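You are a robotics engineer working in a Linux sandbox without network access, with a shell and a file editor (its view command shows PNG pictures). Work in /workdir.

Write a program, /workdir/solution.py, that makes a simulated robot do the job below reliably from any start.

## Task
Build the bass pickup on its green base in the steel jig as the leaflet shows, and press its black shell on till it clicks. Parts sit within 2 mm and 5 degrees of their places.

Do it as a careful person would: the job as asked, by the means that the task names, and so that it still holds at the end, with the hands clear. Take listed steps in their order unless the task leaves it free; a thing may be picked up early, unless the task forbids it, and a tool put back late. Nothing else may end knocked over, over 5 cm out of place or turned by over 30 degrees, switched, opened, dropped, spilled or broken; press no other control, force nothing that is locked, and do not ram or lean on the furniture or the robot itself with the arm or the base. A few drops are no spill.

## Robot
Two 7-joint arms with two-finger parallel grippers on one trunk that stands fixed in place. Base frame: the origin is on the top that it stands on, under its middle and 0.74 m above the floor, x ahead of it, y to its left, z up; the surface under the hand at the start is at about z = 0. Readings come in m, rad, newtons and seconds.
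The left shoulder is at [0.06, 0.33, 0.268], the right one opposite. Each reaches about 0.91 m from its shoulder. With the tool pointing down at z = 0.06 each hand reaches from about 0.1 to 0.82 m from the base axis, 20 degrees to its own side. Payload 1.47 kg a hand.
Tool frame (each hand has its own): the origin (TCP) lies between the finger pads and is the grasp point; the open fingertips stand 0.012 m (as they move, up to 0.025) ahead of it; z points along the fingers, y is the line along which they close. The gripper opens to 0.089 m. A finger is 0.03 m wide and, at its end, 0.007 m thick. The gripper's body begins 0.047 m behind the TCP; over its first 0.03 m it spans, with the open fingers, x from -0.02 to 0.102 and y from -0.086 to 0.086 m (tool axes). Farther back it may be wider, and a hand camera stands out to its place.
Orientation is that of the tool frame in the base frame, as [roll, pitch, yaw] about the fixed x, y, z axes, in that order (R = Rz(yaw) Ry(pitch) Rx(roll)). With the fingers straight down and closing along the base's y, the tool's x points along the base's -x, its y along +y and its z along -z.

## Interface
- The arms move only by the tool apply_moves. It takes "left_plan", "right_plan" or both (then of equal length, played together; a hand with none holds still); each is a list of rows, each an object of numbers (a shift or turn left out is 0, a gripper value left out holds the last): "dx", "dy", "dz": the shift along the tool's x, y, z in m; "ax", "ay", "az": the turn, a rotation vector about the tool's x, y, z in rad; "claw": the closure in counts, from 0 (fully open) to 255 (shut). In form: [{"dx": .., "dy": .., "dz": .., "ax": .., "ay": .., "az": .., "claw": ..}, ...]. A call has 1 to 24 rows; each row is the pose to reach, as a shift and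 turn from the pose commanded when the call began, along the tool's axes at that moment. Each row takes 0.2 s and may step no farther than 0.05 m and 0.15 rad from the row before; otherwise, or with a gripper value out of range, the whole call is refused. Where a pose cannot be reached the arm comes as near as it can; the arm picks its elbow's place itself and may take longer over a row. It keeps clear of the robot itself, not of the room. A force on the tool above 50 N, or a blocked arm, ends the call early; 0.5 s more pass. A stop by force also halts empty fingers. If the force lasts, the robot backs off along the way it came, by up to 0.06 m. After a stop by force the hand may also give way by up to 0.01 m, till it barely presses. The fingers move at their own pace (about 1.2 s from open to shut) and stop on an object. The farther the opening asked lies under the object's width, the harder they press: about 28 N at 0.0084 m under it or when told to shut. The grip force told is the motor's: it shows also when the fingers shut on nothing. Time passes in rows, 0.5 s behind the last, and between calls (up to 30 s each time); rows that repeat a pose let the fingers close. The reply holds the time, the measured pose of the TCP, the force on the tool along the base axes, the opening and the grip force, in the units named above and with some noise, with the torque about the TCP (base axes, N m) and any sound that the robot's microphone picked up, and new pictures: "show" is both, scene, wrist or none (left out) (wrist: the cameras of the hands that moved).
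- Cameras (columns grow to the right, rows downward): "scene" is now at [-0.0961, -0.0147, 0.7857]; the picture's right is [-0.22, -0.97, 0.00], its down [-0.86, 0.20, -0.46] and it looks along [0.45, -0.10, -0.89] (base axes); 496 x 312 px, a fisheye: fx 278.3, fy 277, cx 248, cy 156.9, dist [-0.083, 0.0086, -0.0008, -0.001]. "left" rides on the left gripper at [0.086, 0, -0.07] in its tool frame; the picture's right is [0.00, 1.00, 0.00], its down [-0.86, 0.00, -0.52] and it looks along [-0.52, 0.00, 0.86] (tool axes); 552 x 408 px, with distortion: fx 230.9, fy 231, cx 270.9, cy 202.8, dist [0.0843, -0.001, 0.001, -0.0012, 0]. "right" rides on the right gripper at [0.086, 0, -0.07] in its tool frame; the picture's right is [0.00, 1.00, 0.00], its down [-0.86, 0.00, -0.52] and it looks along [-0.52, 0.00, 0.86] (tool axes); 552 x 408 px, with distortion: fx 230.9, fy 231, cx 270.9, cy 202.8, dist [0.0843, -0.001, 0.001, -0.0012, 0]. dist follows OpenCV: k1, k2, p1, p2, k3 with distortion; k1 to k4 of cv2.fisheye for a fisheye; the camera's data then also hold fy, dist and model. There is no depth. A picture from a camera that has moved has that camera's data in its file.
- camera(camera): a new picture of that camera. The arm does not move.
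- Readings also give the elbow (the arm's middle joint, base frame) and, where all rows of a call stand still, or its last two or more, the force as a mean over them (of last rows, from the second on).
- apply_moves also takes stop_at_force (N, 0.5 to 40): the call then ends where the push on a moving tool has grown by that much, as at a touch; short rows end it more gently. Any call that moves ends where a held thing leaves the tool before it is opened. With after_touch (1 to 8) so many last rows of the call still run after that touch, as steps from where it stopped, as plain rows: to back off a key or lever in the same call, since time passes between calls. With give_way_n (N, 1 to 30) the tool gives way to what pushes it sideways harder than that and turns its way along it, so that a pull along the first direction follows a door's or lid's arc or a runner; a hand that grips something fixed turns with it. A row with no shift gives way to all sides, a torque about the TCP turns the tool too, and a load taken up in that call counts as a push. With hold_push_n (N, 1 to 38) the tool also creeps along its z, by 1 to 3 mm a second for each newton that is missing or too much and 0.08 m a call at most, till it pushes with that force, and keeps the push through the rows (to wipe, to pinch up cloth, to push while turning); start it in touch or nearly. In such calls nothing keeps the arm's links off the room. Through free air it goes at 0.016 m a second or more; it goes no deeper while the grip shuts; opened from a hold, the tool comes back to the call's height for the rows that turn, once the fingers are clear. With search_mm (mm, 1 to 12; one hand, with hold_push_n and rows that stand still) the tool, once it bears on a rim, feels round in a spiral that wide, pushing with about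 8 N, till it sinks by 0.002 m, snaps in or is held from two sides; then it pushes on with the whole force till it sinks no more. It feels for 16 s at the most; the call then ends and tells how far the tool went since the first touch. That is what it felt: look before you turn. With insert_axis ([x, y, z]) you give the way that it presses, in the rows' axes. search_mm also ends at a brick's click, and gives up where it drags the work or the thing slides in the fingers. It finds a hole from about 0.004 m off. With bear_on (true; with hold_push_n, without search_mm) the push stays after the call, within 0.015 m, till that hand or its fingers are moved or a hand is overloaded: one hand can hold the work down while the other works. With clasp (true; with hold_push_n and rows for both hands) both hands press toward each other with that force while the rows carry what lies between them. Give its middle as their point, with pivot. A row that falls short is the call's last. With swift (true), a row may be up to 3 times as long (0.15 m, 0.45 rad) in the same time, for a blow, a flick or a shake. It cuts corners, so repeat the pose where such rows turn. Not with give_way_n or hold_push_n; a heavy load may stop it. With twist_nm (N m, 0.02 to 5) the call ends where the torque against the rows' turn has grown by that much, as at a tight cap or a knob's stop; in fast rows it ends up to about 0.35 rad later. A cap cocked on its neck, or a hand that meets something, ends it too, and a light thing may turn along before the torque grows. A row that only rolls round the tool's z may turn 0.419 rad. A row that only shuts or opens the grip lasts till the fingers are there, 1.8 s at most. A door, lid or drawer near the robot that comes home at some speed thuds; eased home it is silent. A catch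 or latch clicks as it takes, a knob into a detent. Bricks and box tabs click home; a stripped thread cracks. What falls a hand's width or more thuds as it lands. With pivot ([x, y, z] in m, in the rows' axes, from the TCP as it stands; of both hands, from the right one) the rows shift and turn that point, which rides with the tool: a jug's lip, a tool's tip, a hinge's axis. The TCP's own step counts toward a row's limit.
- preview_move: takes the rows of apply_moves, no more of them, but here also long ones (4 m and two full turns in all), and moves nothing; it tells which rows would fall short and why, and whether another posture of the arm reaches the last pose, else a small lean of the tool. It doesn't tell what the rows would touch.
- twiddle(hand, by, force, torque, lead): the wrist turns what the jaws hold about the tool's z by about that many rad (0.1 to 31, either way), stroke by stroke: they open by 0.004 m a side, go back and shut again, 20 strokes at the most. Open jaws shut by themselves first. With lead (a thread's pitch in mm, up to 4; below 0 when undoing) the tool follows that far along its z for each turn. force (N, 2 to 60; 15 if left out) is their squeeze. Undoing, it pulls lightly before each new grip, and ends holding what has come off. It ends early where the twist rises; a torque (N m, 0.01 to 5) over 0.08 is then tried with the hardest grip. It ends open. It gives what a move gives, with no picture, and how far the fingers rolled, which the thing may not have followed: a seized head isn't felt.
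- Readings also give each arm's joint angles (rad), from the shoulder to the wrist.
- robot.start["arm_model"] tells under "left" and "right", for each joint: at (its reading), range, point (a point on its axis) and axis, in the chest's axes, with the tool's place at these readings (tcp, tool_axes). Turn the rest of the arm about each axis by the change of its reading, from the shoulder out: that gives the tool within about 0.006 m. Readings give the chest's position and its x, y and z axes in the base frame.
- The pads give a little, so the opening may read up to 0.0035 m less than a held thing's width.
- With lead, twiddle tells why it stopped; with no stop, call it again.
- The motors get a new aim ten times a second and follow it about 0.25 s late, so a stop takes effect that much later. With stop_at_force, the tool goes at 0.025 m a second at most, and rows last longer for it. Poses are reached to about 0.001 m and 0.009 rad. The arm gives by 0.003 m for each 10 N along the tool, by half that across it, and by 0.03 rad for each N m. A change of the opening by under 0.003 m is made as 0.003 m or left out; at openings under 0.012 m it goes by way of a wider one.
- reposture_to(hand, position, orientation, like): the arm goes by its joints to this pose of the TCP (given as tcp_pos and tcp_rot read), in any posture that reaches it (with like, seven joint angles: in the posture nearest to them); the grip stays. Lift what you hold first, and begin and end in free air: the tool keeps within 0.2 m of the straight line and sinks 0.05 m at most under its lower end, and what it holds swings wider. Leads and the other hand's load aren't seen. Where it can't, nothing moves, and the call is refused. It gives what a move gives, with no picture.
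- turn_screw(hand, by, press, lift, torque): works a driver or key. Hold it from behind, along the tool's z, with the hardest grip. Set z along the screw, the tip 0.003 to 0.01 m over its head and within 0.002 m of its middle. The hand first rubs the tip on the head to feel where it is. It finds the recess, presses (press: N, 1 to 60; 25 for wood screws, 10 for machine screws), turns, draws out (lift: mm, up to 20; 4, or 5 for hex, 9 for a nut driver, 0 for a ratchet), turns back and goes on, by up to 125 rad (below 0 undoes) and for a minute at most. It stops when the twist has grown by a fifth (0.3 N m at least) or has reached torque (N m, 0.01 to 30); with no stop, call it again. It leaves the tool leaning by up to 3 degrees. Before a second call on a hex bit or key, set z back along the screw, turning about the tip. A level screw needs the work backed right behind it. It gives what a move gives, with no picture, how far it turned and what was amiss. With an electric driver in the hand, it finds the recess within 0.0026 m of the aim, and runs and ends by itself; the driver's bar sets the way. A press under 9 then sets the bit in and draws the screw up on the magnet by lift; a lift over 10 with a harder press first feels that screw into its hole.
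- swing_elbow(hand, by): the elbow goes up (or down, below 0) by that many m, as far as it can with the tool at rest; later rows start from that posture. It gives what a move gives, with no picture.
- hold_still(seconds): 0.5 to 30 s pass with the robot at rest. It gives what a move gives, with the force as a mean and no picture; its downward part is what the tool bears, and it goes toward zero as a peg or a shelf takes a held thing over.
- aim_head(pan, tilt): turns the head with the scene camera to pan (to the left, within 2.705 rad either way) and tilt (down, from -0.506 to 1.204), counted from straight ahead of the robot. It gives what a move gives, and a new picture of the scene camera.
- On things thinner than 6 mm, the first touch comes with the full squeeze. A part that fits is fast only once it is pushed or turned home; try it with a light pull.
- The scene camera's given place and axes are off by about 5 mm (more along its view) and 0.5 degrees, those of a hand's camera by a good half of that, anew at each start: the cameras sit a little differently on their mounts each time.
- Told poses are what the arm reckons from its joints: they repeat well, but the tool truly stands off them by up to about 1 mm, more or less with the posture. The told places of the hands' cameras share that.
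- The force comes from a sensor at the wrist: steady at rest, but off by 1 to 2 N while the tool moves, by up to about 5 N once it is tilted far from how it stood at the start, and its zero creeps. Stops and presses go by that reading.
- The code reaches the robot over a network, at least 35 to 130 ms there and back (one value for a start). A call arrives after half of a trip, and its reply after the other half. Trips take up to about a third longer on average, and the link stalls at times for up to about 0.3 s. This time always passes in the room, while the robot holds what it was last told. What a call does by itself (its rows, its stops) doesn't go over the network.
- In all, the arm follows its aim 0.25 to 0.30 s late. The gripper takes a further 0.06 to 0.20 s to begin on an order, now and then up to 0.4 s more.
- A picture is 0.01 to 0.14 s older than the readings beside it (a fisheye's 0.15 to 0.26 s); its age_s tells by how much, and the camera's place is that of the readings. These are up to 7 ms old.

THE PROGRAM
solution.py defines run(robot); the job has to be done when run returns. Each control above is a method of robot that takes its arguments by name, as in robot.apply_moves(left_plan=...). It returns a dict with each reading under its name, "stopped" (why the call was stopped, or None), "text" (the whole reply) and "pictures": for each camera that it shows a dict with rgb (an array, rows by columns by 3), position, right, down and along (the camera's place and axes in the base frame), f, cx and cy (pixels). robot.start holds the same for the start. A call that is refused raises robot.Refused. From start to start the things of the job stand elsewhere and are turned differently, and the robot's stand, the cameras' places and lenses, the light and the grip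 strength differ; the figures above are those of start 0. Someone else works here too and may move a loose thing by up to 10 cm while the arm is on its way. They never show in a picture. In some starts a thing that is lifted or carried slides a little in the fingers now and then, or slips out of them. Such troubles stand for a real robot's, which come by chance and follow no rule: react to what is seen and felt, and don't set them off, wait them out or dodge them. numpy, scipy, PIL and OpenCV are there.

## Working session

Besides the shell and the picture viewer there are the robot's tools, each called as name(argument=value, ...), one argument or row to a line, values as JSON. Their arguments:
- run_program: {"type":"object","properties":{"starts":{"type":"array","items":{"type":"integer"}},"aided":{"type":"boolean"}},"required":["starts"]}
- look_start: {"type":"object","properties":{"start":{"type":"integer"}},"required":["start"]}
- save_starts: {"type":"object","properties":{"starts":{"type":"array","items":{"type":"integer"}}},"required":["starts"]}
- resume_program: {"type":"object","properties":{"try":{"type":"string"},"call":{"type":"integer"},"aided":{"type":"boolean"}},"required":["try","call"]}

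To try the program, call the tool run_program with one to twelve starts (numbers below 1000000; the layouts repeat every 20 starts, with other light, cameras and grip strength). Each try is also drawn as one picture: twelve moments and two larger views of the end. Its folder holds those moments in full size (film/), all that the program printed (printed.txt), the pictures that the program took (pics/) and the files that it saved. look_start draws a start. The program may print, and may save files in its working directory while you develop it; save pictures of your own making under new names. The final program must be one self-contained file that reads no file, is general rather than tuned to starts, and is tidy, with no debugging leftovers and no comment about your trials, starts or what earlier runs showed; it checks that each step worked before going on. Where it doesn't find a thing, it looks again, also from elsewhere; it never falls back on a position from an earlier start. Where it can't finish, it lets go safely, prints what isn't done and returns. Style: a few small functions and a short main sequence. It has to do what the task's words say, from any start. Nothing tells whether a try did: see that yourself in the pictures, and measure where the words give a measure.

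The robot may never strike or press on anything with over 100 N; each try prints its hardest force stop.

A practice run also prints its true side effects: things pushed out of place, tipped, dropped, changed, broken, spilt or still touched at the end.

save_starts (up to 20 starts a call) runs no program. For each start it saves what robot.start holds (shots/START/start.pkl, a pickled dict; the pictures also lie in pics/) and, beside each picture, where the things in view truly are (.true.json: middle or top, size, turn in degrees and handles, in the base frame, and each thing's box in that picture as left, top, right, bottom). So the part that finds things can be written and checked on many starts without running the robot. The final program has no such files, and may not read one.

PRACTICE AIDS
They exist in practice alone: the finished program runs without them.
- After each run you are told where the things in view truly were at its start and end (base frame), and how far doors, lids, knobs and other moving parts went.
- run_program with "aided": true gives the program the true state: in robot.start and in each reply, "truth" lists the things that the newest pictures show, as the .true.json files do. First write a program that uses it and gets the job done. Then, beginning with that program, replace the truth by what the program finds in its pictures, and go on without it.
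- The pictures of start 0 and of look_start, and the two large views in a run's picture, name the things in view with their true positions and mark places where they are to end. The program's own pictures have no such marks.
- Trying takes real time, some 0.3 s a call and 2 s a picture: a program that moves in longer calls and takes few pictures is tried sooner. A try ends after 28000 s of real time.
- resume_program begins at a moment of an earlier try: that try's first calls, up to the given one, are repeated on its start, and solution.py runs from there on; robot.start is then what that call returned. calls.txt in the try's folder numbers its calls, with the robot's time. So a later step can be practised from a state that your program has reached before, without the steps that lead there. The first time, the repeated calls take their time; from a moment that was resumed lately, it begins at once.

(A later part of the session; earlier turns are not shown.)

```bash
cd /workdir && cat mk.sh && wc -l src/*.py && cat src/00_head.py src/10_arm.py src/20_hand.py
```

```text
#!/bin/bash
# mk.sh [extra dev files] -> development build;  mk.sh final -> clean build
cd /workdir
if [ "$1" = final ]; then cat src/*.py | grep -v '^ *note(' > solution.py; else cat src/*.py "$@" dev/log.py > solution.py; fi
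python -m py_compile solution.py && wc -l solution.py
   63 src/00_head.py
  100 src/10_arm.py
  202 src/20_hand.py
  145 src/30_view.py
   57 src/35_chart.py
  113 src/40_parts.py
  147 src/50_bench.py
   52 src/60_grip.py
  104 src/65_pick.py
  138 src/70_build.py
 1121 total
"""Build the bass pickup in its jig: keeper bars, ferrite bar, coils, pole pieces, shell."""
import contextlib
import functools
import itertools

import cv2
import numpy as np
from scipy.spatial.transform import Rotation

MM = 0.001
UP = np.array([0.0, 0.0, 1.0])


class Trouble(Exception):
    """A step did not work out."""


def turn(vector):
    return Rotation.from_rotvec(vector).as_matrix()


def unit(vectors):
    return vectors / (np.linalg.norm(vectors, axis=-1, keepdims=True) + 1e-12)


def wrapped(angle):
    return (angle + np.pi) % (2 * np.pi) - np.pi


def frame(position, yaw=0.0, axes=None):
    pose = np.eye(4)
    pose[:3, :3] = turn(yaw * UP) if axes is None else axes
    pose[:3, 3] = position
    return pose


def downward(position, yaw, lean=0.0):
    """Tool pose with the fingers down and the camera's side toward yaw."""
    return frame(position, axes=turn(yaw * UP) @ turn([np.pi, 0, 0]) @ turn([0, lean, 0]))


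def shifted(pose, shift):
    return frame(pose[:3, 3] + shift, axes=pose[:3, :3])


def carry(pose, points):
    return np.asarray(points) @ pose[:3, :3].T + pose[:3, 3]


def heading(pose):
    return np.arctan2(pose[1, 0], pose[0, 0])


def step_between(a, b):
    """Shift and turn from pose a to pose b, in a's axes."""
    step = np.linalg.inv(a) @ b
    return np.r_[step[:3, 3], Rotation.from_matrix(step[:3, :3]).as_rotvec()]


def stepped(pose, step):
    return pose @ frame(step[:3], axes=turn(step[3:]))


# ---------------------------------------------------------------- arms

# Balls round the upright right arm: the joint that carries each, its place from the shoulder, its radius.
ARM_BALLS = np.array([
    [0, 0, 0, -.21, .055], [0, 0, 0, -.14, .05], [0, 0, 0, -.07, .05], [1, 0, 0, 0, .055],
    [2, 0, .078, 0, .052], [2, 0, .07, .09, .05], [2, 0, .005, .11, .052], [2, 0, 0, .18, .048],
    [3, .02, 0, .24, .05], [3, .052, -.01, .293, .055], [4, .052, -.068, .293, .05],
    [4, .015, -.066, .335, .048], [4, -.025, -.058, .385, .05], [4, -.025, 0, .40, .05],
    [5, -.025, 0, .48, .045], [5, -.025, -.02, .55, .045], [5, -.025, -.05, .63, .04],
    [6, -.025, 0, .635, .042], [6, -.095, 0, .635, .042], [6, -.101, 0, .70, .042]])
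# Balls round the shut hand, in the tool frame; the first column spreads them with the opening.
HAND_BALLS = np.array([
    [0, 0, 0, -.135, .042], [0, 0, .018, -.085, .032], [0, 0, -.018, -.085, .032],
    [0, .086, 0, -.077, .024], [0, .06, 0, -.115, .018],
    [.4, 0, .028, -.042, .022], [-.4, 0, -.028, -.042, .022],
    [.5, 0, .01, -.012, .015], [-.5, 0, -.01, -.012, .015]])
# Points under the camera and on the hand's back, in the tool frame.
BODY = np.array([(.07, 0, -.05), (.1, 0, -.05), *((-.02, y, z) for y in (-.06, -.03, 0, .03, .06) for z in (-.05, -.075)),
                 *((-.04, y, z) for y in (-.025, 0, .025) for z in (-.1, -.13, -.16))])
FINGER = np.array([[0, 0], [7.5, 0], [11, 25], [15, 45], [17, 62], [0, 62]]) * MM  # its section: out from the pad, up from the tip
FULL_OPENING = 0.089


def tip_reach(opening):
    """How far the fingertips stand ahead of the TCP at this opening."""
    return -0.0297 + np.sqrt(0.055 ** 2 - (opening / 2 - 0.009) ** 2)


def finger_points(opening):
    """Points on both fingers, in the tool frame."""
    x, out, up = (g.ravel() for g in np.meshgrid(np.linspace(-15, 15, 7) * MM, [0, 1], np.arange(5) * 9 * MM))
    points = np.c_[x, opening / 2 + out * np.interp(up, FINGER[1:5, 1], FINGER[1:5, 0]), tip_reach(opening) - up]
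    return np.r_[points, points * [1, -1, 1]]


class Chain:
    """Kinematics of one arm, for many postures at once."""

    def __init__(self, start, side):
        model, chest = start["arm_model"][side], np.array(start["chest position"])
        self.limits = np.array(model["range"])
        self.points, self.axes = np.array(model["point"]) + chest, np.array(model["axis"])
        upright = self.links(-np.array([model["at"]]))[0]
        self.tool = upright[7] @ frame(model["tcp"] + chest, axes=np.array(model["tool_axes"]).T)
        self.points = np.array([carry(t, p) for t, p in zip(upright, self.points)])
        self.axes = np.array([t[:3, :3] @ a for t, a in zip(upright, self.axes)])
        self.shoulder = self.points[0]
        self.arm_balls = ARM_BALLS[:, 1:4] * [1, 1 if side == "right" else -1, 1] + self.shoulder

    def links(self, q):
        links = [np.tile(np.eye(4), (len(q), 1, 1))]
        for point, axis, angles in zip(self.points, self.axes, q.T):
            joint = links[0].copy()
            joint[:, :3, :3] = turn(angles[:, None] * axis)
            joint[:, :3, 3] = point - joint[:, :3, :3] @ point
            links.append(links[-1] @ joint)
        return np.stack(links, 1)

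    def tools(self, q):
        return self.links(q)[:, 7] @ self.tool

    def solve(self, q, goals, rounds=25):
        """The postures next to q that reach the goals, and whether they do."""
        for _ in range(rounds):
            links = self.links(q)
            tool = links[:, 7] @ self.tool
            twist = Rotation.from_matrix(goals[..., :3, :3] @ tool[:, :3, :3].mT).as_rotvec()
            miss = np.c_[goals[..., :3, 3] - tool[:, :3, 3], twist * 0.3]
            axes = np.einsum("njab,jb->nja", links[:, :7, :3, :3], self.axes)
            points = np.einsum("njab,jb->nja", links[:, :7, :3, :3], self.points) + links[:, :7, :3, 3]
            rates = np.concatenate([np.cross(axes, tool[:, None, :3, 3] - points), axes * 0.3], 2)
            change = (rates @ np.linalg.solve(rates.mT @ rates + 1e-5 * np.eye(6), miss[..., None]))[..., 0]
            q = q + change / np.maximum(1, 2.5 * np.abs(change).max(1, keepdims=True))
        return q, np.abs(miss).max(1) < 0.5 * MM

    def postures(self, goal):
        """Postures with the elbow up that reach the goal, swung to either side."""
        sense, way = self.axes[0, 2], goal[:3, 3] - self.shoulder
        swing, lean = (g.ravel() for g in np.meshgrid(np.linspace(-2.4, 2.4, 13), [-0.6, -0.2, 0.2, 0.6]))
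        bearing = np.arctan2(way[1], way[0])
        seeds = np.tile([0, 0, 0, 2.2, 0, 0.8, 0.0], (len(swing), 1))
        seeds[:, 0], seeds[:, 1], seeds[:, 2] = sense * (bearing - swing), lean, sense * swing
        seeds[:, 6] = sense * wrapped(bearing - heading(goal))
        q, reached = self.solve(seeds, goal)
        middle = self.limits.mean(1)
        q = middle + wrapped(q - middle)
        return q[reached & (self.slack(q) > 0.06)]

    def slack(self, q):
        return np.minimum(q - self.limits[:, 0], self.limits[:, 1] - q).min(-1)

    def balls(self, q, opening):
        links = self.links(q)
        owners = links[:, ARM_BALLS[:, 0].astype(int)]
        arm = np.einsum("nsab,sb->nsa", owners[..., :3, :3], self.arm_balls) + owners[..., :3, 3]
        tool = links[:, 7] @ self.tool
        hand = (HAND_BALLS[:, 1:4] + np.outer(HAND_BALLS[:, 0], [0, opening, 0])) @ tool[:, :3, :3].mT
        return np.concatenate([arm, hand + tool[:, None, :3, 3]], 1), np.r_[ARM_BALLS[:, 4], HAND_BALLS[:, 4]]


class Room:
    """What the arms must keep off: the head's post, the side wall and the leaflets."""

    POST = np.array([[0, 0, .02, .055], [.055, .012, .097, .02], [.055, -.012, .097, .02], [.025, 0, .097, .032],
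                     *([-.012, 0, z, .028] for z in np.arange(.06, .7, .03))])

    def __init__(self, wall, leaflets):
        self.wall, self.leaflets = wall, leaflets

    def distance(self, points):
        gaps = [points[..., 1] - self.wall, ball_gap(points, self.POST[:, :3], self.POST[:, 3])]
        for foot in self.leaflets:
            depth, side, height = np.moveaxis(carry(np.linalg.inv(foot), points), -1, 0)
            outside = np.stack([0.454 * height - 0.891 * depth, np.abs(side) - 0.21, height - 0.265])
            gaps.append(np.linalg.norm(np.maximum(outside, 0), axis=0) + np.minimum(outside.max(0), 0))
        return np.min(gaps, 0)


def ball_gap(points, centres, radii):
    return (np.linalg.norm(points[..., None, :] - centres, axis=-1) - radii).min(-1)


CLEAR = 0.05  # what is carried at this height passes over everything on the table
DETOURS = np.array([[-.08, 0, 0], [.08, 0, 0], [0, 0, .08], [.16, 0, .04], [-.12, 0, .1]])


class Hand:
    """One arm with its gripper and camera."""

    def __init__(self, robot, side):
        self.robot, self.side, self.chain = robot, side, Chain(robot.start, side)
        self.room = self.other = self.jig = self.load = None
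        self.sense, self.clicked = 1 if side == "right" else -1, False
        self.mount, self.bias = np.zeros(6), np.zeros(3)
        self.read(robot.start)
        self.aim = self.pose

    def read(self, reply):
        side = self.side
        axes = Rotation.from_euler("xyz", reply[side + "_tcp_rot"]).as_matrix()
        self.pose = frame(reply[side + "_tcp_pos"] + self.bias, axes=axes)
        self.joints = np.array(reply[side + "_joint angles"])
        self.opening, self.force = reply[side + "_width"], np.array(reply[side + "_ft_force"])
        self.reply, self.clicked = reply, self.clicked or "heard: snap" in reply["text"]

    def look(self):
        """A picture from this hand. Its camera's told pose is finer than the tool's, so it is kept."""
        view = View(self.robot.camera(camera=self.side)["pictures"][self.side], self.mount, self.opening)
        pose = view.told @ np.linalg.inv(CAMERA)
        drift = 0.3 * (pose[:3, 3] - self.pose[:3, 3])
        self.pose, self.bias, self.aim = pose, self.bias + drift, shifted(self.aim, drift)
        return view

    def clearance(self, q, opening):
        """The least gap between this arm and anything tall, for each posture."""
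        centres, radii = self.chain.balls(q, opening)
        others, other_radii = self.other.chain.balls(self.other.joints[None], self.other.opening)
        gaps = np.minimum(self.room.distance(centres), ball_gap(centres, others[0], other_radii) - 0.01)
        wrist = len(ARM_BALLS) - 4
        gaps[:, wrist:] = np.minimum(gaps[:, wrist:], ball_gap(centres[:, wrist:], centres[:, None, :7], radii[:7]))
        gaps[:, wrist:wrist + 4] = np.minimum(gaps[:, wrist:wrist + 4], centres[:, wrist:wrist + 4, 2] - 0.025)
        return (gaps - radii)[:, 4:].min(1)

    def options(self, goal, opening, below=None):
        """Postures for the goal, the best first, with their costs; below is a pose to go on to."""
        q = self.chain.postures(goal)
        if not len(q):
            return q, np.zeros(0), np.zeros(0)
        gap, slack = self.clearance(q, opening), self.chain.slack(q)
        if below is not None:
            lower, reached = self.chain.solve(q, below, 6)
            gap = np.where(reached, np.minimum(gap, self.clearance(lower, opening)), -1)
            slack = np.minimum(slack, self.chain.slack(lower))
        cost = (100 * np.maximum(0.04 - gap, 0) + 8 * np.maximum(0.25 - slack, 0) + np.abs(q[:, 4])
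                + 0.1 * np.abs(q[:, 2]) + 0.15 * np.abs(q - self.joints)[:, :3].max(1))
        order = [i for i in np.argsort(cost) if slack[i] > 0.04 and gap[i] > -0.005]
        return q[order], cost[order], gap[order]

    def route(self, goal, posture, via):
        """Postures along straight lines through via to the goal."""
        corners = np.array([self.pose[:3, 3], *via, goal[:3, 3]])
        along = np.r_[0, np.cumsum(np.linalg.norm(np.diff(corners, axis=0), axis=1) + 1e-6)]
        share = np.linspace(0, 1, 25)
        q = self.joints + np.outer(share, posture - self.joints)
        poses = self.chain.tools(q)
        poses[:, :3, 3] = np.transpose([np.interp(share * along[-1], along, c) for c in corners.T])
        q, reached = self.chain.solve(q, poses, 6)
        return q if reached.all() and self.chain.slack(q).min() > 0.02 else None

    def legs(self, route):
        """The fewest stops on a route between which the joints can go straight, and the gap kept."""
        points = np.r_[finger_points(self.opening), BODY, self.load.corners() if self.load else BODY]
        tools, gap = self.chain.tools(route), self.clearance(route, self.opening).min()
        floor = min(carry(tool, points)[:, 2].min() for tool in tools[[0, -1]]) - 0.005
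        for count in (1, 2, 3, 4, 6, 12):
            stops = np.arange(0, len(route), (len(route) - 1) // count)
            q = np.transpose([np.interp(np.arange(len(route)), stops, joint) for joint in route[stops].T])
            swept, kept = self.chain.tools(q), self.clearance(q, self.opening).min()
            high = (swept[:, 2, :3] @ points.T + swept[:, 2, 3:]).min() > floor
            if high and np.abs(swept - tools)[:, :3, 3].max() < 0.08 and kept > gap - 0.01:
                break
        return route[stops[1:]], kept if high else -1

    def ways(self, goal, below):
        """Stops on ways to the goal: first those that keep well clear of the room, then the tight ones."""
        postures, _, gaps = self.options(goal, self.opening, below)
        here = self.clearance(self.joints[None], self.opening)[0]
        middle, tight = (self.pose[:3, 3] + goal[:3, 3]) / 2, []
        for via in [[], *([middle + way] for way in DETOURS)]:
            for posture, end in list(zip(postures, gaps))[:16:2]:
                route = self.route(goal, posture, via)
                if route is not None:
                    stops, gap = self.legs(route)
                    if gap > min(0.02, here - 0.003, end - 0.003):
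                        yield stops
                    elif gap > min(0.003, here - 0.003):
                        tight.append((gap, stops))
        yield from (stops for _, stops in sorted(tight, key=lambda way: -way[0]))

    def travel(self, goal, below=None):
        """Go through free air to the goal, in a posture from which the pose below is in reach too."""
        for attempt in range(8):
            stops = next(itertools.islice(self.ways(goal, below), attempt, None), None)
            if stops is None:
                break
            if all(self.reposture(posture, pose) for posture, pose in zip(stops, [*self.chain.tools(stops)[:-1], goal])):
                return
        raise Trouble(f"the {self.side} hand has no free way to {goal[:3, 3].round(3)}")

    def reposture(self, posture, pose):
        try:
            self.read(self.robot.reposture_to(
                hand=self.side, position=(pose[:3, 3] - self.bias).tolist(), like=posture.tolist(),
                orientation=Rotation.from_matrix(pose[:3, :3]).as_euler("xyz").tolist()))
        except self.robot.Refused:
            return False
        self.aim = self.pose if self.reply["stopped"] else pose
        return not self.reply["stopped"]

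    def peer(self, spot, height, yaws=np.arange(12) * np.pi / 6, lean=0.0):
        """A picture of a spot on the table, from as nearly over it as the camera can get."""
        plans = []
        for slant in (0.3, 0.55, 0.8):
            for yaw in yaws:
                tool = downward([0, 0, 0], yaw, lean)
                eye = carry(frame([*spot[:2], height], yaw), [(slant - 0.6 * lean) * height, 0, 0])
                goal = shifted(tool, eye - carry(tool, CAMERA[:3, 3]))
                costs = self.options(goal, self.opening)[1]
                if len(costs):
                    plans.append((costs[0] + 3 * slant + 0.1 * abs(wrapped(yaw - heading(self.pose))), goal))
            if plans and min(cost for cost, _ in plans) < 3 * slant + 1:
                break
        for _, goal in sorted(plans, key=lambda plan: plan[0])[:4]:
            with contextlib.suppress(Trouble):
                self.travel(goal)
                return [self.look()]
        return []

    def move(self, goal, pace=0.02, opening=None, rest=0, **manner):
        """Go straight to a near pose, pace metres a row; tells why the move was stopped, if it was."""
        step = step_between(self.aim, goal)
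        count = int(min(24 - rest, 1 + max(np.linalg.norm(step[:3]) / pace, np.linalg.norm(step[3:]) / 0.12)))
        shares = [*np.linspace(0, 1, count + 1)[1:], *[1] * rest]
        rows = [dict(zip(("dx", "dy", "dz", "ax", "ay", "az"), (step * share).tolist())) for share in shares]
        if opening is not None:
            rows = [dict(row, claw=255 * (1 - opening / FULL_OPENING)) for row in rows]
        self.read(self.robot.apply_moves(**{self.side + "_plan": rows}, **manner))
        self.aim = self.pose if self.reply["stopped"] else goal
        return self.reply["stopped"]

    def grip(self, opening):
        self.move(self.aim, opening=opening)

    def rise(self, height, opening=None):
        """Go straight up till the fingertips are at least this high; then set the opening."""
        climb = height - carry(self.pose, finger_points(self.opening))[:, 2].min()
        if climb > 0:
            self.move(shifted(self.aim, climb * UP), pace=0.01)
        if opening is not None:
            self.grip(opening)

    def release(self, play):
        self.grip(min(self.opening + play, FULL_OPENING))
        self.load = None
        self.rise(CLEAR)

    def touch(self, spot, yaw, opening=0.0, force=4):
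        """Lower the fingertips on a spot till they push with this force; gives how far above it they do."""
        pose = downward(spot + tip_reach(opening) * UP, yaw)
        self.travel(shifted(pose, (CLEAR - spot[2]) * UP), pose)
        self.move(self.aim, opening=opening, rest=1 + int(abs(opening - self.opening) / 0.015))
        self.move(shifted(pose, -(3 + 0.35 * force) * MM * UP), pace=2 * MM, stop_at_force=force)
        return (self.pose - pose)[2, 3]

    def wiggle(self, size):
        """Rub to and fro under a light push, so that a part under the fingertips finds its seat."""
        path = [(0, 0), (1, 0), (0, 0), (-1, 0), (0, 0), (0, 0.6), (0, 0), (0, -0.6), (0, 0)]
        rows = [dict(dx=size * x, dy=size * y) for x, y in path for _ in range(2)]
        self.read(self.robot.apply_moves(**{self.side + "_plan": rows}, hold_push_n=5))
        self.aim = self.pose
```

```bash
cd /workdir && cat src/30_view.py src/35_chart.py src/40_parts.py
```

```text
# ---------------------------------------------------------------- pictures

LIGHT, GREEN, WARM = range(3)
FAINT = np.array([0.06, 0.025, 0.025], np.float32)  # changes of these tones that barely make an edge
CAMERA = frame([0.086, 0, -0.07], axes=turn([0, -0.5435, 0]) @ turn(np.pi / 2 * UP))


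class View:
    """A picture and its camera; mount is the correction to the camera's told pose."""

    def __init__(self, picture, mount=np.zeros(6), opening=None):
        self.rgb, self.lens = picture["rgb"], picture
        self.told = frame(picture["position"], axes=np.transpose([picture[k] for k in ("right", "down", "along")]))
        self.camera = stepped(self.told, mount)
        red, green, blue = np.moveaxis(cv2.GaussianBlur(self.rgb.astype(np.float32), (0, 0), 0.7), -1, 0)
        total = red + green + blue + 30
        self.tones = np.dstack([np.log(total), 3 * (2 * green - red - blue) / total, 3 * (red - blue) / total])
        for side in () if opening is None else (-1, 1):
            corners = [[x, side * (opening / 2 + y), tip_reach(opening) - z] for y, z in FINGER for x in (-.015, .015)]
            self.hide(carry(self.told @ np.linalg.inv(CAMERA), corners))

    def hide(self, corners):
        """Leave out the part of the picture that a body with these corners covers."""
        mask = np.zeros(self.rgb.shape[:2], np.uint8)
        cv2.fillConvexPoly(mask, cv2.convexHull(self.project(corners).round().astype(np.int32)), 1)
        self.tones[mask > 0] = np.nan

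    def pixels(self, points):
        """Where points, given in the camera's axes, fall in the picture; far outside if unseen."""
        x, y, z = np.moveaxis(points, -1, 0)
        k = self.lens["dist"]
        if self.lens["model"] == "fisheye":
            radius = np.hypot(x, y) + 1e-9
            angle = np.arctan2(radius, z)
            scale = angle * np.polyval([*k[3::-1], 1], angle ** 2) / radius
            u, v = x * scale, y * scale
        else:
            x, y = x / np.maximum(z, 1e-3), y / np.maximum(z, 1e-3)
            r2 = np.minimum(x * x + y * y, 4)
            scale = np.polyval([k[4], k[1], k[0], 1], r2)
            u = x * scale + 2 * k[2] * x * y + k[3] * (r2 + 2 * x * x)
            v = y * scale + 2 * k[3] * x * y + k[2] * (r2 + 2 * y * y)
        return np.stack([self.lens["f"] * u + self.lens["cx"], self.lens["fy"] * v + self.lens["cy"]], -1)

    def project(self, points):
        return self.pixels(carry(np.linalg.inv(self.camera), points))

    def sample(self, pixels):
        """The tones at these pixels; not a number where the picture doesn't tell."""
        pixels = np.clip(np.nan_to_num(pixels, nan=-9), -9, 9999).astype(np.float32)
        return cv2.remap(self.tones, pixels[..., 0], pixels[..., 1], cv2.INTER_CUBIC, borderValue=[np.nan] * 3)


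class Outline:
    """Points on a thing's edges, given in mm. Across each edge, outward, a tone rises (sign 1) or
    falls (-1). An edge lies at one height where it is turned from the eye, at another where it faces it."""

    def __init__(self):
        self.rows = np.zeros((0, 13))

    def add(self, points, along, across, heights, tone, sign, radius=0):
        columns = [(points, 2), (heights, 2), (radius, 1), (along, 3), (across, 3), (tone, 1), (sign, 1)]
        rows = np.hstack([np.broadcast_to(value, (len(points), width)) for value, width in columns])
        self.rows = np.r_[self.rows, rows * ([MM] * 5 + [1] * 8)]
        return self

    def box(self, centre, half, *looks, sides=range(4), pitch=3):
        for side in sides:
            across, along = turn(side * np.pi / 2 * UP).T[:2]
            length = half[1 - side % 2] - 1.5
            spots = np.linspace(-length, length, int(2 * length / pitch) + 2)
            self.add(centre + across[:2] * half + np.outer(spots, along[:2]), along, across, *looks)
        return self

    def ring(self, centre, radius, *looks, count=24, arc=(0, 2 * np.pi)):
        angles = np.interp(np.arange(count) + 0.5, [0, count], arc)
        outward = np.c_[np.cos(angles), np.sin(angles), 0 * angles]
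        return self.add(centre + radius * outward[:, :2], np.cross(UP, outward), outward, *looks)

    def rod(self, a, b, radius, tone, sign, count=8):
        spots = np.linspace(a, b, count)
        for side in (radius, -radius):
            self.add(spots[:, :2], unit(spots[1] - spots[0]), 0, spots[:, 2:], tone, sign, side)
        return self

    def join(self, other, place=(0, 0, 0)):
        self.rows = np.r_[self.rows, other.rows + np.r_[place, place[2], np.zeros(9)]]
        return self

    def seen_from(self, eye):
        """The edges' points, and the ways along and across them."""
        radius, along, across = self.rows[:, 4:5], self.rows[:, 5:8], self.rows[:, 8:11]
        toward = eye - np.nan_to_num(self.rows[:, :3])
        facing = np.sum(toward * across, 1) > 0
        points = np.c_[self.rows[:, :2], np.where(facing, self.rows[:, 3], self.rows[:, 2])]
        side = unit(np.cross(along, toward))
        return points + radius * side, along, across + np.sign(radius) * side


def find_edges(view, outline, pose, reach):
    """For an outline at a pose in the camera's axes: its points, where their edges are seen within
    reach pixels, the picture's direction across each, and how strong each is."""
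    points, along, across = outline.seen_from(np.linalg.inv(pose)[:3, 3])
    at, ahead, beside = (view.pixels(carry(pose, points + 0.2 * MM * way)) for way in (0, along, across))
    normal = (ahead - at) @ [[0, 1], [-1, 0]]
    normal = unit(normal) * np.sign(np.sum(normal * (beside - at), 1, keepdims=True))
    offsets = np.arange(-reach - 1, reach + 1.01, 0.25)
    index, tone, sign = np.arange(len(at)), outline.rows[:, 11].astype(int), outline.rows[:, 12:]
    profile = view.sample(at[:, None] + offsets[:, None] * normal[:, None])[index, :, tone]
    seen = ~np.isnan(profile).any(1)
    slope = (sign * (profile[:, 6:] - profile[:, :-6]))[seen]
    peak = 1 + np.argmax(slope[:, 1:-1] * np.exp(-0.5 * (offsets[4:-4] / reach) ** 2), 1)
    near = np.take_along_axis(slope, np.clip(peak[:, None] + np.arange(-3, 4), 0, slope.shape[1] - 1), 1)
    curve, tilt, strength = np.linalg.pinv(np.vander(np.arange(-3, 4) * 0.25, 3)) @ near.T
    nudge = -tilt / (2 * np.minimum(curve, -1e-9))
    edges = at[seen] + (offsets[peak + 3] + np.clip(nudge, -1, 1))[:, None] * normal[seen]
    return points[seen], edges, normal[seen], np.where(np.abs(nudge) < 0.8, strength, 0)


def fit(outline, views, pose, spread, mount_spread=np.zeros(6), reaches=(5, 3, 2, 1.5)):
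    """Move an outline from a pose, by about spread, till it lies on its edges in all views.
    Gives the new pose, the share of its edges met there, and the shift of the camera that helps."""
    spread, numbers = np.r_[spread, mount_spread], np.zeros(12)

    def poses(trial):
        step = trial * spread
        return [np.linalg.inv(stepped(view.camera, step[6:])) @ stepped(pose, step[:6]) for view in views]

    def misses(trial):
        return np.concatenate([np.sum((view.pixels(carry(at, points)) - edges) * normal, 1)
                               for view, at, (points, edges, normal, _) in zip(views, poses(trial), found)])

    for reach in reaches:
        found = [find_edges(view, outline, at, reach) for view, at in zip(views, poses(numbers))]
        trust = np.clip(np.concatenate([edges[3] for edges in found]) / 0.08 - 0.3, 0, 1)
        miss, change = misses(numbers), np.zeros(12)
        rates = np.transpose([misses(numbers + 0.01 * way) - miss for way in np.eye(12)]) / 0.01
        for scale in reach * np.array([1, 0.6, 0.4, 0.3, 0.25]):
            weight = trust / (1 + ((miss + rates @ change) / scale) ** 2) ** 2
            change = -np.linalg.solve(rates.T * weight @ rates + np.eye(12), rates.T @ (weight * miss) + numbers)
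        numbers = numbers + change
    met = trust @ (np.abs(miss + rates @ change) < 0.8) / max(len(trust), len(outline.rows) / 4)
    return stepped(pose, numbers[:6] * spread[:6]), met, numbers[6:] * spread[6:]


class Chart:
    """Several views laid over one grid on the table, to search it for outlines."""

    WAYS = 16

    def __init__(self, views, low, high, cell=1.5 * MM):
        self.views, self.low, self.cell = views, np.array(low), cell
        self.grid = np.stack(np.meshgrid(*(np.arange(a, b, cell) for a, b in zip(low, high)), indexing="ij"), -1)

    def slopes(self, view, z, tone):
        """How a tone changes from cell to cell at height z, and how well the view shows each cell."""
        pixels = view.project(np.dstack([self.grid, np.full(self.grid.shape[:2], z)])).astype(np.float32)
        (ux, vx), (uy, vy) = (np.moveaxis(change, -1, 0) for change in np.gradient(pixels, axis=(0, 1)))
        slopes = np.array(np.gradient(cv2.GaussianBlur(view.sample(pixels)[..., tone], (3, 3), 0.6))) / FAINT[tone]
        strength = np.hypot(*slopes)
        weight = np.where(np.isnan(strength), 0, np.minimum(np.abs(ux * vy - uy * vx), 3) ** 2)
        return np.nan_to_num(slopes / np.sqrt(strength ** 2 + 1)), weight

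    def edges(self, tone, far, near):
        """For each of the ways across the table: how clearly the views show the tone rising along it."""
        total, weights = np.zeros((2, self.WAYS, *self.grid.shape[:2]), np.float32)
        ways = turn(np.outer(np.arange(self.WAYS), 2 * np.pi / self.WAYS * UP))[:, :2, 0].astype(np.float32)
        for view, z in itertools.product(self.views, {far, near} - {None}):
            slopes, weight = self.slopes(view, z, tone)
            toward = (view.camera[:2, 3] - self.grid).astype(np.float32)
            for way, across in enumerate(ways):
                share = weight if far == near else weight * ((toward @ across > 0) == (z == near))
                rise = across[0] * slopes[0] + across[1] * slopes[1]
                total[way] += rise * np.abs(rise) * share
                weights[way] += share
        return total / (weights + 0.1)

    def scores(self, outline, z, yaw, edges):
        """For each cell: how well the outline fits with its origin there."""
        rows, axes = outline.rows[outline.rows[:, 4] == 0], turn(yaw * UP)[:2, :2]
        shifts = np.round(rows[:, :2] @ axes.T / self.cell).astype(int)
        ways = np.round((np.arctan2(rows[:, 9], rows[:, 8]) + yaw) / (2 * np.pi) * self.WAYS).astype(int) % self.WAYS
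        total = np.zeros(self.grid.shape[:2], np.float32)
        for row, shift, way in zip(rows, shifts, ways):
            far, near = (None if np.isnan(height) else round(z + height, 4) for height in row[2:4])
            to, of = (tuple(slice(max(0, s), max(0, n + min(0, s))) for s, n in zip(step, total.shape)) for step in (-shift, shift))
            (np.add if row[12] > 0 else np.subtract)(total[to], edges(int(row[11]), far, near)[way][of], out=total[to])
        return total / len(rows)

    def search(self, outline, z, yaws):
        """The places where the outline fits better than nearby, the best first: score and pose."""
        best, turned = np.zeros((2, *self.grid.shape[:2]), np.float32)
        edges = functools.cache(self.edges)
        for yaw in yaws:
            scores = self.scores(outline, z, yaw, edges)
            turned[scores > best] = yaw
            best = np.maximum(best, scores)
        peaks = (best == cv2.dilate(best, np.ones((7, 7)))) & (best > 0.1)
        order = np.argsort(-best[peaks])[:40]
        return [(score, frame([*place, z], yaw)) for score, place, yaw in zip(best[peaks][order], self.grid[peaks][order], turned[peaks][order])]


# ---------------------------------------------------------------- the parts

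NONE = np.nan


def base_outline(bare=True):
    base = Outline().box((0, 0), (46.7, 26.15), 14.1, GREEN, -1, pitch=2.5)
    if bare:
        for y, half in ((-12.05, (34.1, 5.4)), (0, (29.1, 6.3)), (12.05, (34.1, 5.4))):
            base.box((0, y), half, (16.9, NONE), LIGHT, 1, pitch=6)
    return base


def pins_outline(*sides):
    pins = Outline()
    for x, y in itertools.product((-38.5, 38.5), sides):
        pins.rod((x, y, 21), (x, y, 29), 1.36, WARM, -1)
    return pins


def jig_outline():
    plate = Outline().box((0, 0), (74.4, 44.3), (11.8, NONE), WARM, 1, pitch=5)
    return plate.join(base_outline()).join(pins_outline(-12, 12))


def leaflet_outline():
    """The leaning card's lower edge and the black drawings of its lower row, by side and height."""
    leaflet = Outline().box((1, 0), (1, 210), 2, WARM, 1, sides=[2], pitch=16)
    shell = np.array([(40, 62), (33, 83), (13, 92), (-48, 70), (-46, 57), (-24, 38)])
    for corners in (shell + (52, 2), shell - (50, 0), np.array([(-110, 37), (-110, 83), (-202, 83), (-202, 37)])):
        for a, b in zip(corners, np.roll(corners, -1, 0)):
            side, height = np.linspace(a, b, 3 + int(np.hypot(*(b - a)) / 8))[1:-1].T
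            along = unit(np.array([1.4 * (b - a)[1], (b - a)[0], 0]))
            leaflet.add(np.c_[0.51 * height, side], along, np.cross(UP, along), height[:, None].round(-1), LIGHT, 1)
    return leaflet


def bar_outline(length, width, heights, tone):
    bar = Outline().box((0, 0), (length / 2, width / 2), heights, tone, 1, sides=[1, 3], pitch=2.5)
    return bar.box((0, 0), (length / 2, width / 2), heights, tone, 1, sides=[0, 2], pitch=0.6)


def coil_outline():
    coil = Outline()
    for x in (-28.5, -9.5, 9.5, 28.5):
        coil.ring((x, 0), 4.86, 12, LIGHT, 1)
    for x in (-38.5, 38.5):
        coil.ring((x, 0), 1.67, 12, LIGHT, 1, count=10)
    return coil


def pole_outline():
    return Outline().ring((0, 0), 4.6, 16.5, WARM, 1)


def lying_pole_outline():
    pole = Outline().box((0, 0), (8.25, 4.75), 4.75, WARM, 1, sides=[1, 3], pitch=1.5)
    return pole.box((0, 0), (8.25, 4.75), (8.8, 0.7), WARM, 1, sides=[0, 2], pitch=1)


def shell_outline():
    return Outline().box((0, 0), (46, 26), (22, 0), LIGHT, 1)


class Kind:
    """A sort of thing: its size and corner radius in mm, how it looks where it lies and how well that must
    fit, how deep the fingers take it, and how it looks over the base."""

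    def __init__(self, name, size, corner, outline, least, depth=0, over_base=None):
        self.name, self.outline, self.least, self.over_base = name, outline, least, over_base or outline
        self.size, self.corner, self.depth = np.array(size) * MM, corner * MM, depth * MM
        self.small = max(size) < 20


JIG = Kind("jig", (149, 89, 12), 0, jig_outline(), 0.3)
PICKUP = Kind("pickup", (100, 58, 38), 0, None, 1)
BOARD = Kind("board", (90, 170, 14), 0, Outline().box((0, 0), (45, 85), (8, 0), WARM, -1, pitch=6), 0.6)
STAND = Kind("stand", (140, 72, 11), 0, Outline().box((0, 0), (70, 36), (11, 0), GREEN, 1, pitch=6), 0.6)
TRAY = Kind("tray", (220, 95, 28), 0, Outline().box((0, 0), (105, 42.5), (28, 0), GREEN, 1, pitch=6), 0.55)
KEEPER = Kind("keeper bar", (66, 9, 7), 0, bar_outline(66, 9, 7, WARM), 0.6, 4, bar_outline(66, 9, (7, 0), GREEN))
FERRITE = Kind("ferrite bar", (56, 11, 7), 0, bar_outline(56, 11, (7, 0), WARM), 0.6, 3, bar_outline(56, 11, (7, 0), GREEN))
COIL = Kind("coil", (87, 23, 12), 11.5, coil_outline(), 0.55, 6)
POLE = Kind("pole piece", (9.5, 9.5, 16.5), 4.75, pole_outline(), 0.45, 7)
LYING_POLE = Kind("lying pole piece", (16.5, 9.5, 9.5), 0, lying_pole_outline(), 0.45, 11)
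SHELL = Kind("shell", (92, 52, 22), 0, shell_outline(), 0.6, 13)


class Thing:
    """A thing in the room; its pose is that of the middle of its foot."""

    def __init__(self, kind, pose, score=1.0):
        self.kind, self.pose, self.score = kind, pose, score

    def distance(self, points, level=False):
        """How far points lie outside the thing, or with level, outside its footprint."""
        size, corner = self.kind.size, self.kind.corner
        beyond = np.abs(carry(np.linalg.inv(self.pose), points) - UP * size[2] / 2) - size / 2
        beyond[..., :2] += corner
        beside = np.linalg.norm(np.maximum(beyond[..., :2], 0), axis=-1) - corner
        return beside if level else np.maximum(beside, beyond[..., 2])

    def corners(self, margin=0.0):
        signs = np.array(list(itertools.product((-1, 1), repeat=3)))
        return carry(self.pose, signs * (self.kind.size / 2 + margin) + UP * self.kind.size[2] / 2)

    def matches(self, other):
        return other.kind is self.kind and np.linalg.norm((other.pose - self.pose)[:3, 3]) < 0.01

    def overlaps(self, other):
        spine = np.outer(np.linspace(-1, 1, 9), [max(self.kind.size[0] - self.kind.size[1], 0) / 2, 0, 0])
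        return other.distance(carry(self.pose, spine), level=True).min() < 4 * MM
```

```bash
cd /workdir && cat src/50_bench.py src/60_grip.py
```

```text
# ---------------------------------------------------------------- finding things

HALF_TURN = np.arange(60) * np.pi / 60
BOARD_TOP, PLATE_TOP = 14 * MM, 11.65 * MM


def find_jig_and_leaflet(robot):
    for pan, tilt in ((0, 1.1), (0.3, 1.0), (-0.3, 1.0), (0, 0.9), (0.6, 1.15), (-0.6, 1.15)):
        chart = Chart([View(robot.aim_head(pan=pan, tilt=tilt)["pictures"]["scene"])], (0.05, -0.5), (0.75, 0.5), 3 * MM)
        jigs = chart.search(JIG.outline, 0, HALF_TURN - np.pi)
        leaflets = chart.search(leaflet_outline(), 0, np.radians(np.arange(-20, 21)))
        note("scene", jigs[0][0], leaflets[0][0])
        if jigs and leaflets and jigs[0][0] > JIG.least and leaflets[0][0] > 0.4:
            return jigs[0][1], leaflets[0][1]
    raise Trouble("the jig and its leaflet were not found")


class Bench:
    """Both hands, and what is known of the things on the table."""

    def __init__(self, robot):
        self.robot = robot
        self.hands = right, left = Hand(robot, "right"), Hand(robot, "left")
        right.other, left.other = left, right
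        self.fixed, self.things, self.jig, self.room, self.surveys = [], [], None, None, 0

    def get_bearings(self):
        jig, leaflet = find_jig_and_leaflet(self.robot)
        self.lay_out(jig, leaflet)
        views = self.calibrate(self.hands[0])
        self.lay_out(self.hands[0].jig, shifted(leaflet, (self.hands[0].jig - jig)[:3, 3] * [1, 1, 0]))
        views += self.sweep(self.hands[0]) + self.calibrate(self.hands[1]) + self.sweep(self.hands[1])
        self.take_stock(views)

    def lay_out(self, jig, leaflet):
        x, y = jig[:2, 3]
        self.jig, self.fixed = jig, [Thing(JIG, jig), Thing(PICKUP, jig)]
        self.room = Room(y - 0.57, [leaflet, frame([x + 0.18, y + 0.58, 0])])
        self.low, self.high = np.array([0.03, y - 0.52]), np.array([x + 0.4, y + 0.5])
        for hand in self.hands:
            hand.room = self.room

    def park(self, hand):
        spot = downward([0.42, -0.36, 0.36], 1.2) if hand.side == "right" else downward([0.2, 0.6, 0.3], -0.5)
        if np.linalg.norm((hand.pose - spot)[:3, 3]) > 0.01:
            hand.travel(spot)

    def overlook(self, hand, turned=0.0, back=0.0):
        """A picture of the jig from close above."""
        yaw = heading(self.jig) + (hand.sense + 1) * np.pi / 2 + turned
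        hand.travel(downward(carry(frame(self.jig[:3, 3], yaw), [-back, 0, 0.08]), yaw))
        return hand.look()

    def calibrate(self, hand):
        """Learn from all round the jig where it stands for this hand and how the camera sits."""
        self.park(hand.other)
        views = []
        for quarters, back in ((2, 0.04), (1, 0.01), (0, 0.04), (0, 0)):
            with contextlib.suppress(Trouble):
                views.append(self.overlook(hand, -hand.sense * quarters * np.pi / 2, back))
        chart = Chart(views, self.jig[:2, 3] - 0.12, self.jig[:2, 3] + 0.12)
        for _, guess in chart.search(JIG.outline, 0, heading(self.jig) + np.radians([-3, 0, 3]))[:3]:
            spread, mount_spread = [.005, .005, .0001, .002, .002, .05], [.003] * 3 + [.006] * 3
            jig, met, _ = fit(JIG.outline, views, guess, spread, mount_spread, (9, 6, 4, 2, 1.5))
            if met > 0.4:
                height = hand.touch(carry(jig, [-0.061 * hand.sense, 0, PLATE_TOP]), heading(jig) + np.pi / 2)
                note("  plate", height * 1000, hand.force)
                hand.rise(CLEAR, FULL_OPENING)
                jig = shifted(jig, (height if abs(height) < 2 * MM else 0) * UP)
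                hand.jig, met, hand.mount = fit(JIG.outline, views, jig, spread, mount_spread, (9, 6, 4, 2, 1.5, 1.5))
                note("jig", hand.side, len(views), hand.jig, met, hand.mount * 1000)
                return [View(view.lens, hand.mount, FULL_OPENING) for view in views]
        raise Trouble(f"the {hand.side} hand's camera did not find the jig")

    def sweep(self, hand):
        """Pictures of this hand's side of the table; each survey takes them from other places."""
        self.park(hand.other)
        x, y = self.jig[:2, 3]
        ahead, aside = 0.04 * np.sin(2.4 * self.surveys), 0.04 * np.sin(1.5 * self.surveys)
        spots = [(0.16, 0.1), (0.18, 0.29), (x + 0.16, 0.29), (x + 0.15, 0.08)]
        return [view for along, out in spots
                for view in hand.peer((along + ahead, y - hand.sense * (out + aside)), 0.22, lean=0.35)]

    def survey(self):
        self.surveys += 1
        first = min(self.hands, key=lambda hand: hand.pose[2, 3])
        self.take_stock(self.sweep(first) + self.sweep(first.other))

    def take_stock(self, views):
        self.things = self.census(Chart(views, self.low, self.high))
        note("stock", [(t.kind.name[:4], t.pose, t.score) for t in self.things])

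    def census(self, chart):
        """The loose things on a chart, the plainest first; a board, stand or tray seen there is kept as fixed."""
        for kind in (BOARD, STAND, TRAY):
            for score, pose in chart.search(kind.outline, 0, HALF_TURN)[:1]:
                if score > max([kind.least] + [thing.score for thing in self.fixed if thing.kind is kind]):
                    self.fixed = [thing for thing in self.fixed if thing.kind is not kind] + [Thing(kind, pose, score)]
        levels = ((SHELL, 0), (COIL, 0), (KEEPER, BOARD_TOP), (FERRITE, BOARD_TOP), (POLE, 0), (LYING_POLE, 0))
        hits = [Thing(kind, pose, score) for kind, z in levels
                for score, pose in chart.search(kind.outline, z, [0] if kind is POLE else HALF_TURN) if score > kind.least]
        found = []
        for thing in sorted(hits, key=lambda hit: (hit.kind.small, 0.1 * (hit.kind is POLE) - hit.score
                                                   - 0.1 * any(map(hit.matches, self.things)) * (not hit.kind.small))):
            others = found + [other for other in self.fixed if other.kind.size[2] > thing.pose[2, 3] + MM]
            if self.on_table(thing.pose[:3, 3]) and not any(thing.overlaps(other) for other in others):
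                found.append(thing)
        return found

    def on_table(self, spot):
        feet = [np.linalg.norm((spot - hand.chain.shoulder)[:2]) for hand in self.hands]
        return self.room.distance(spot) > 0.005 and min(feet) > 0.08 and spot[1] < self.jig[1, 3] + 0.44

    def revise(self, views, spot, radius):
        """Put what the views show round a spot in place of what was thought to lie there."""
        found = self.census(Chart(views, spot[:2] - radius - 0.05, spot[:2] + radius + 0.05))
        found = [new for new in found if np.linalg.norm((new.pose[:3, 3] - spot)[:2]) < radius
                 and not (new.kind.small and any(new.overlaps(old) for old in self.things if not old.kind.small))]
        self.things = found + [old for old in self.things if not any(new.overlaps(old) for new in found)]
        return found

    def look_round(self, hand, spot):
        hand.rise(CLEAR, FULL_OPENING)
        found = self.revise(hand.peer(spot, 0.22, lean=0.35), spot, 0.13)
        note("round", [(t.kind.name[:4], t.pose, t.score) for t in found])

    def find(self, kinds):
        """The plainest thing of these kinds; the table is searched again while there is none."""
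        for _ in range(3):
            things = [thing for thing in self.things if thing.kind in kinds]
            if things:
                return max(things, key=lambda thing: thing.score)
            self.survey()
        raise Trouble(f"no {kinds[0].name} was found")

    def forget(self, thing):
        self.things = [other for other in self.things if other is not thing]

    def free_spots(self):
        """Spots on the table, those with the most room round them first."""
        x, y = np.meshgrid(np.arange(0.16, 0.5, 0.025), self.jig[1, 3] + np.arange(-0.35, 0.3, 0.025))
        spots = np.c_[x.ravel(), y.ravel(), 0 * x.ravel()]
        gaps = [thing.distance(spots, level=True) for thing in self.fixed + self.things]
        gaps += [np.linalg.norm((spots - hand.chain.shoulder)[:, :2], axis=1) - 0.14 for hand in self.hands]
        return spots[np.argsort(-np.min(gaps + [self.room.distance(spots) - 0.04], 0))]


# ---------------------------------------------------------------- picking up

PLAY = 0.012
STEEP = 1.2  # leaning this far, the hand can take a lying pole piece so as to set it on its end
ON_END = frame([LYING_POLE.size[0] / 2, 0, LYING_POLE.size[2] / 2], axes=turn([0, -np.pi / 2, 0]))


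def grip_pose(thing, yaw, offset, lean):
    """The tool's pose when it holds a thing offset from its middle."""
    kind, tool = thing.kind, downward([0, 0, 0], yaw, lean)
    contact = [-0.008 * np.sign(lean), 0, tip_reach(kind.size[1])]
    spot = carry(frame(thing.pose[:3, 3], yaw), [offset, 0, kind.size[2] - kind.depth + 0.007 * abs(np.sin(lean))])
    return shifted(tool, spot - carry(tool, contact))


def grips(thing):
    """Ways to hold a thing: yaw, offset and lean, and what each costs."""
    yaws = heading(thing.pose) + np.array([0, np.pi])
    if thing.kind.small:
        ways = [(0, 0, 0), (.005, 0, .5), (-.005, 0, .5), (.009, 0, 1), (-.009, 0, 1), (.014, 0, 3), (-.014, 0, 3),
                (0, -.3, 3), (0, .3, 3), (0, .6, 5)]
        if thing.kind is POLE:
            yaws = np.arange(0, 2 * np.pi, np.pi / 12)
        else:
            ways.append((0, STEEP, -6))
    else:
        ways = [(share * thing.kind.size[0], lean, 5 * abs(share) + 8 * abs(lean))
                for share in (0, .12, -.12, .24, -.24, .35, -.35) for lean in (0, -.25, .25, .5, .7)]
    return [((yaw, offset, lean), cost) for yaw in yaws for offset, lean, cost in ways]


def choose_grip(hands, thing, things):
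    """The hand and the way of holding that keep best clear of everything else."""
    opening = thing.kind.size[1] + PLAY
    points, plans = np.r_[finger_points(opening), BODY], []
    for way, cost in grips(thing):
        pose = grip_pose(thing, *way)
        gap = min(other.distance(carry(pose, points)).min() for other in things if other is not thing)
        if gap > 0.001:
            plans += [(cost + 400 * max(0.008 - gap, 0), hand, way, pose) for hand in hands]
    best = np.inf, None, None
    for cost, hand, way, pose in sorted(plans, key=lambda plan: plan[0]):
        if cost < best[0] - 0.3:
            efforts = hand.options(shifted(pose, CLEAR * UP), opening, pose)[1]
            reach = np.linalg.norm(pose[:2, 3] - hand.chain.shoulder[:2])
            if len(efforts) and cost + efforts[0] + 3 * abs(reach - 0.35) < best[0]:
                best = cost + efforts[0] + 3 * abs(reach - 0.35), hand, way
    if best[1] is None:
        raise Trouble(f"no hand can get at the {thing.kind.name}")
    return best[1:]
```

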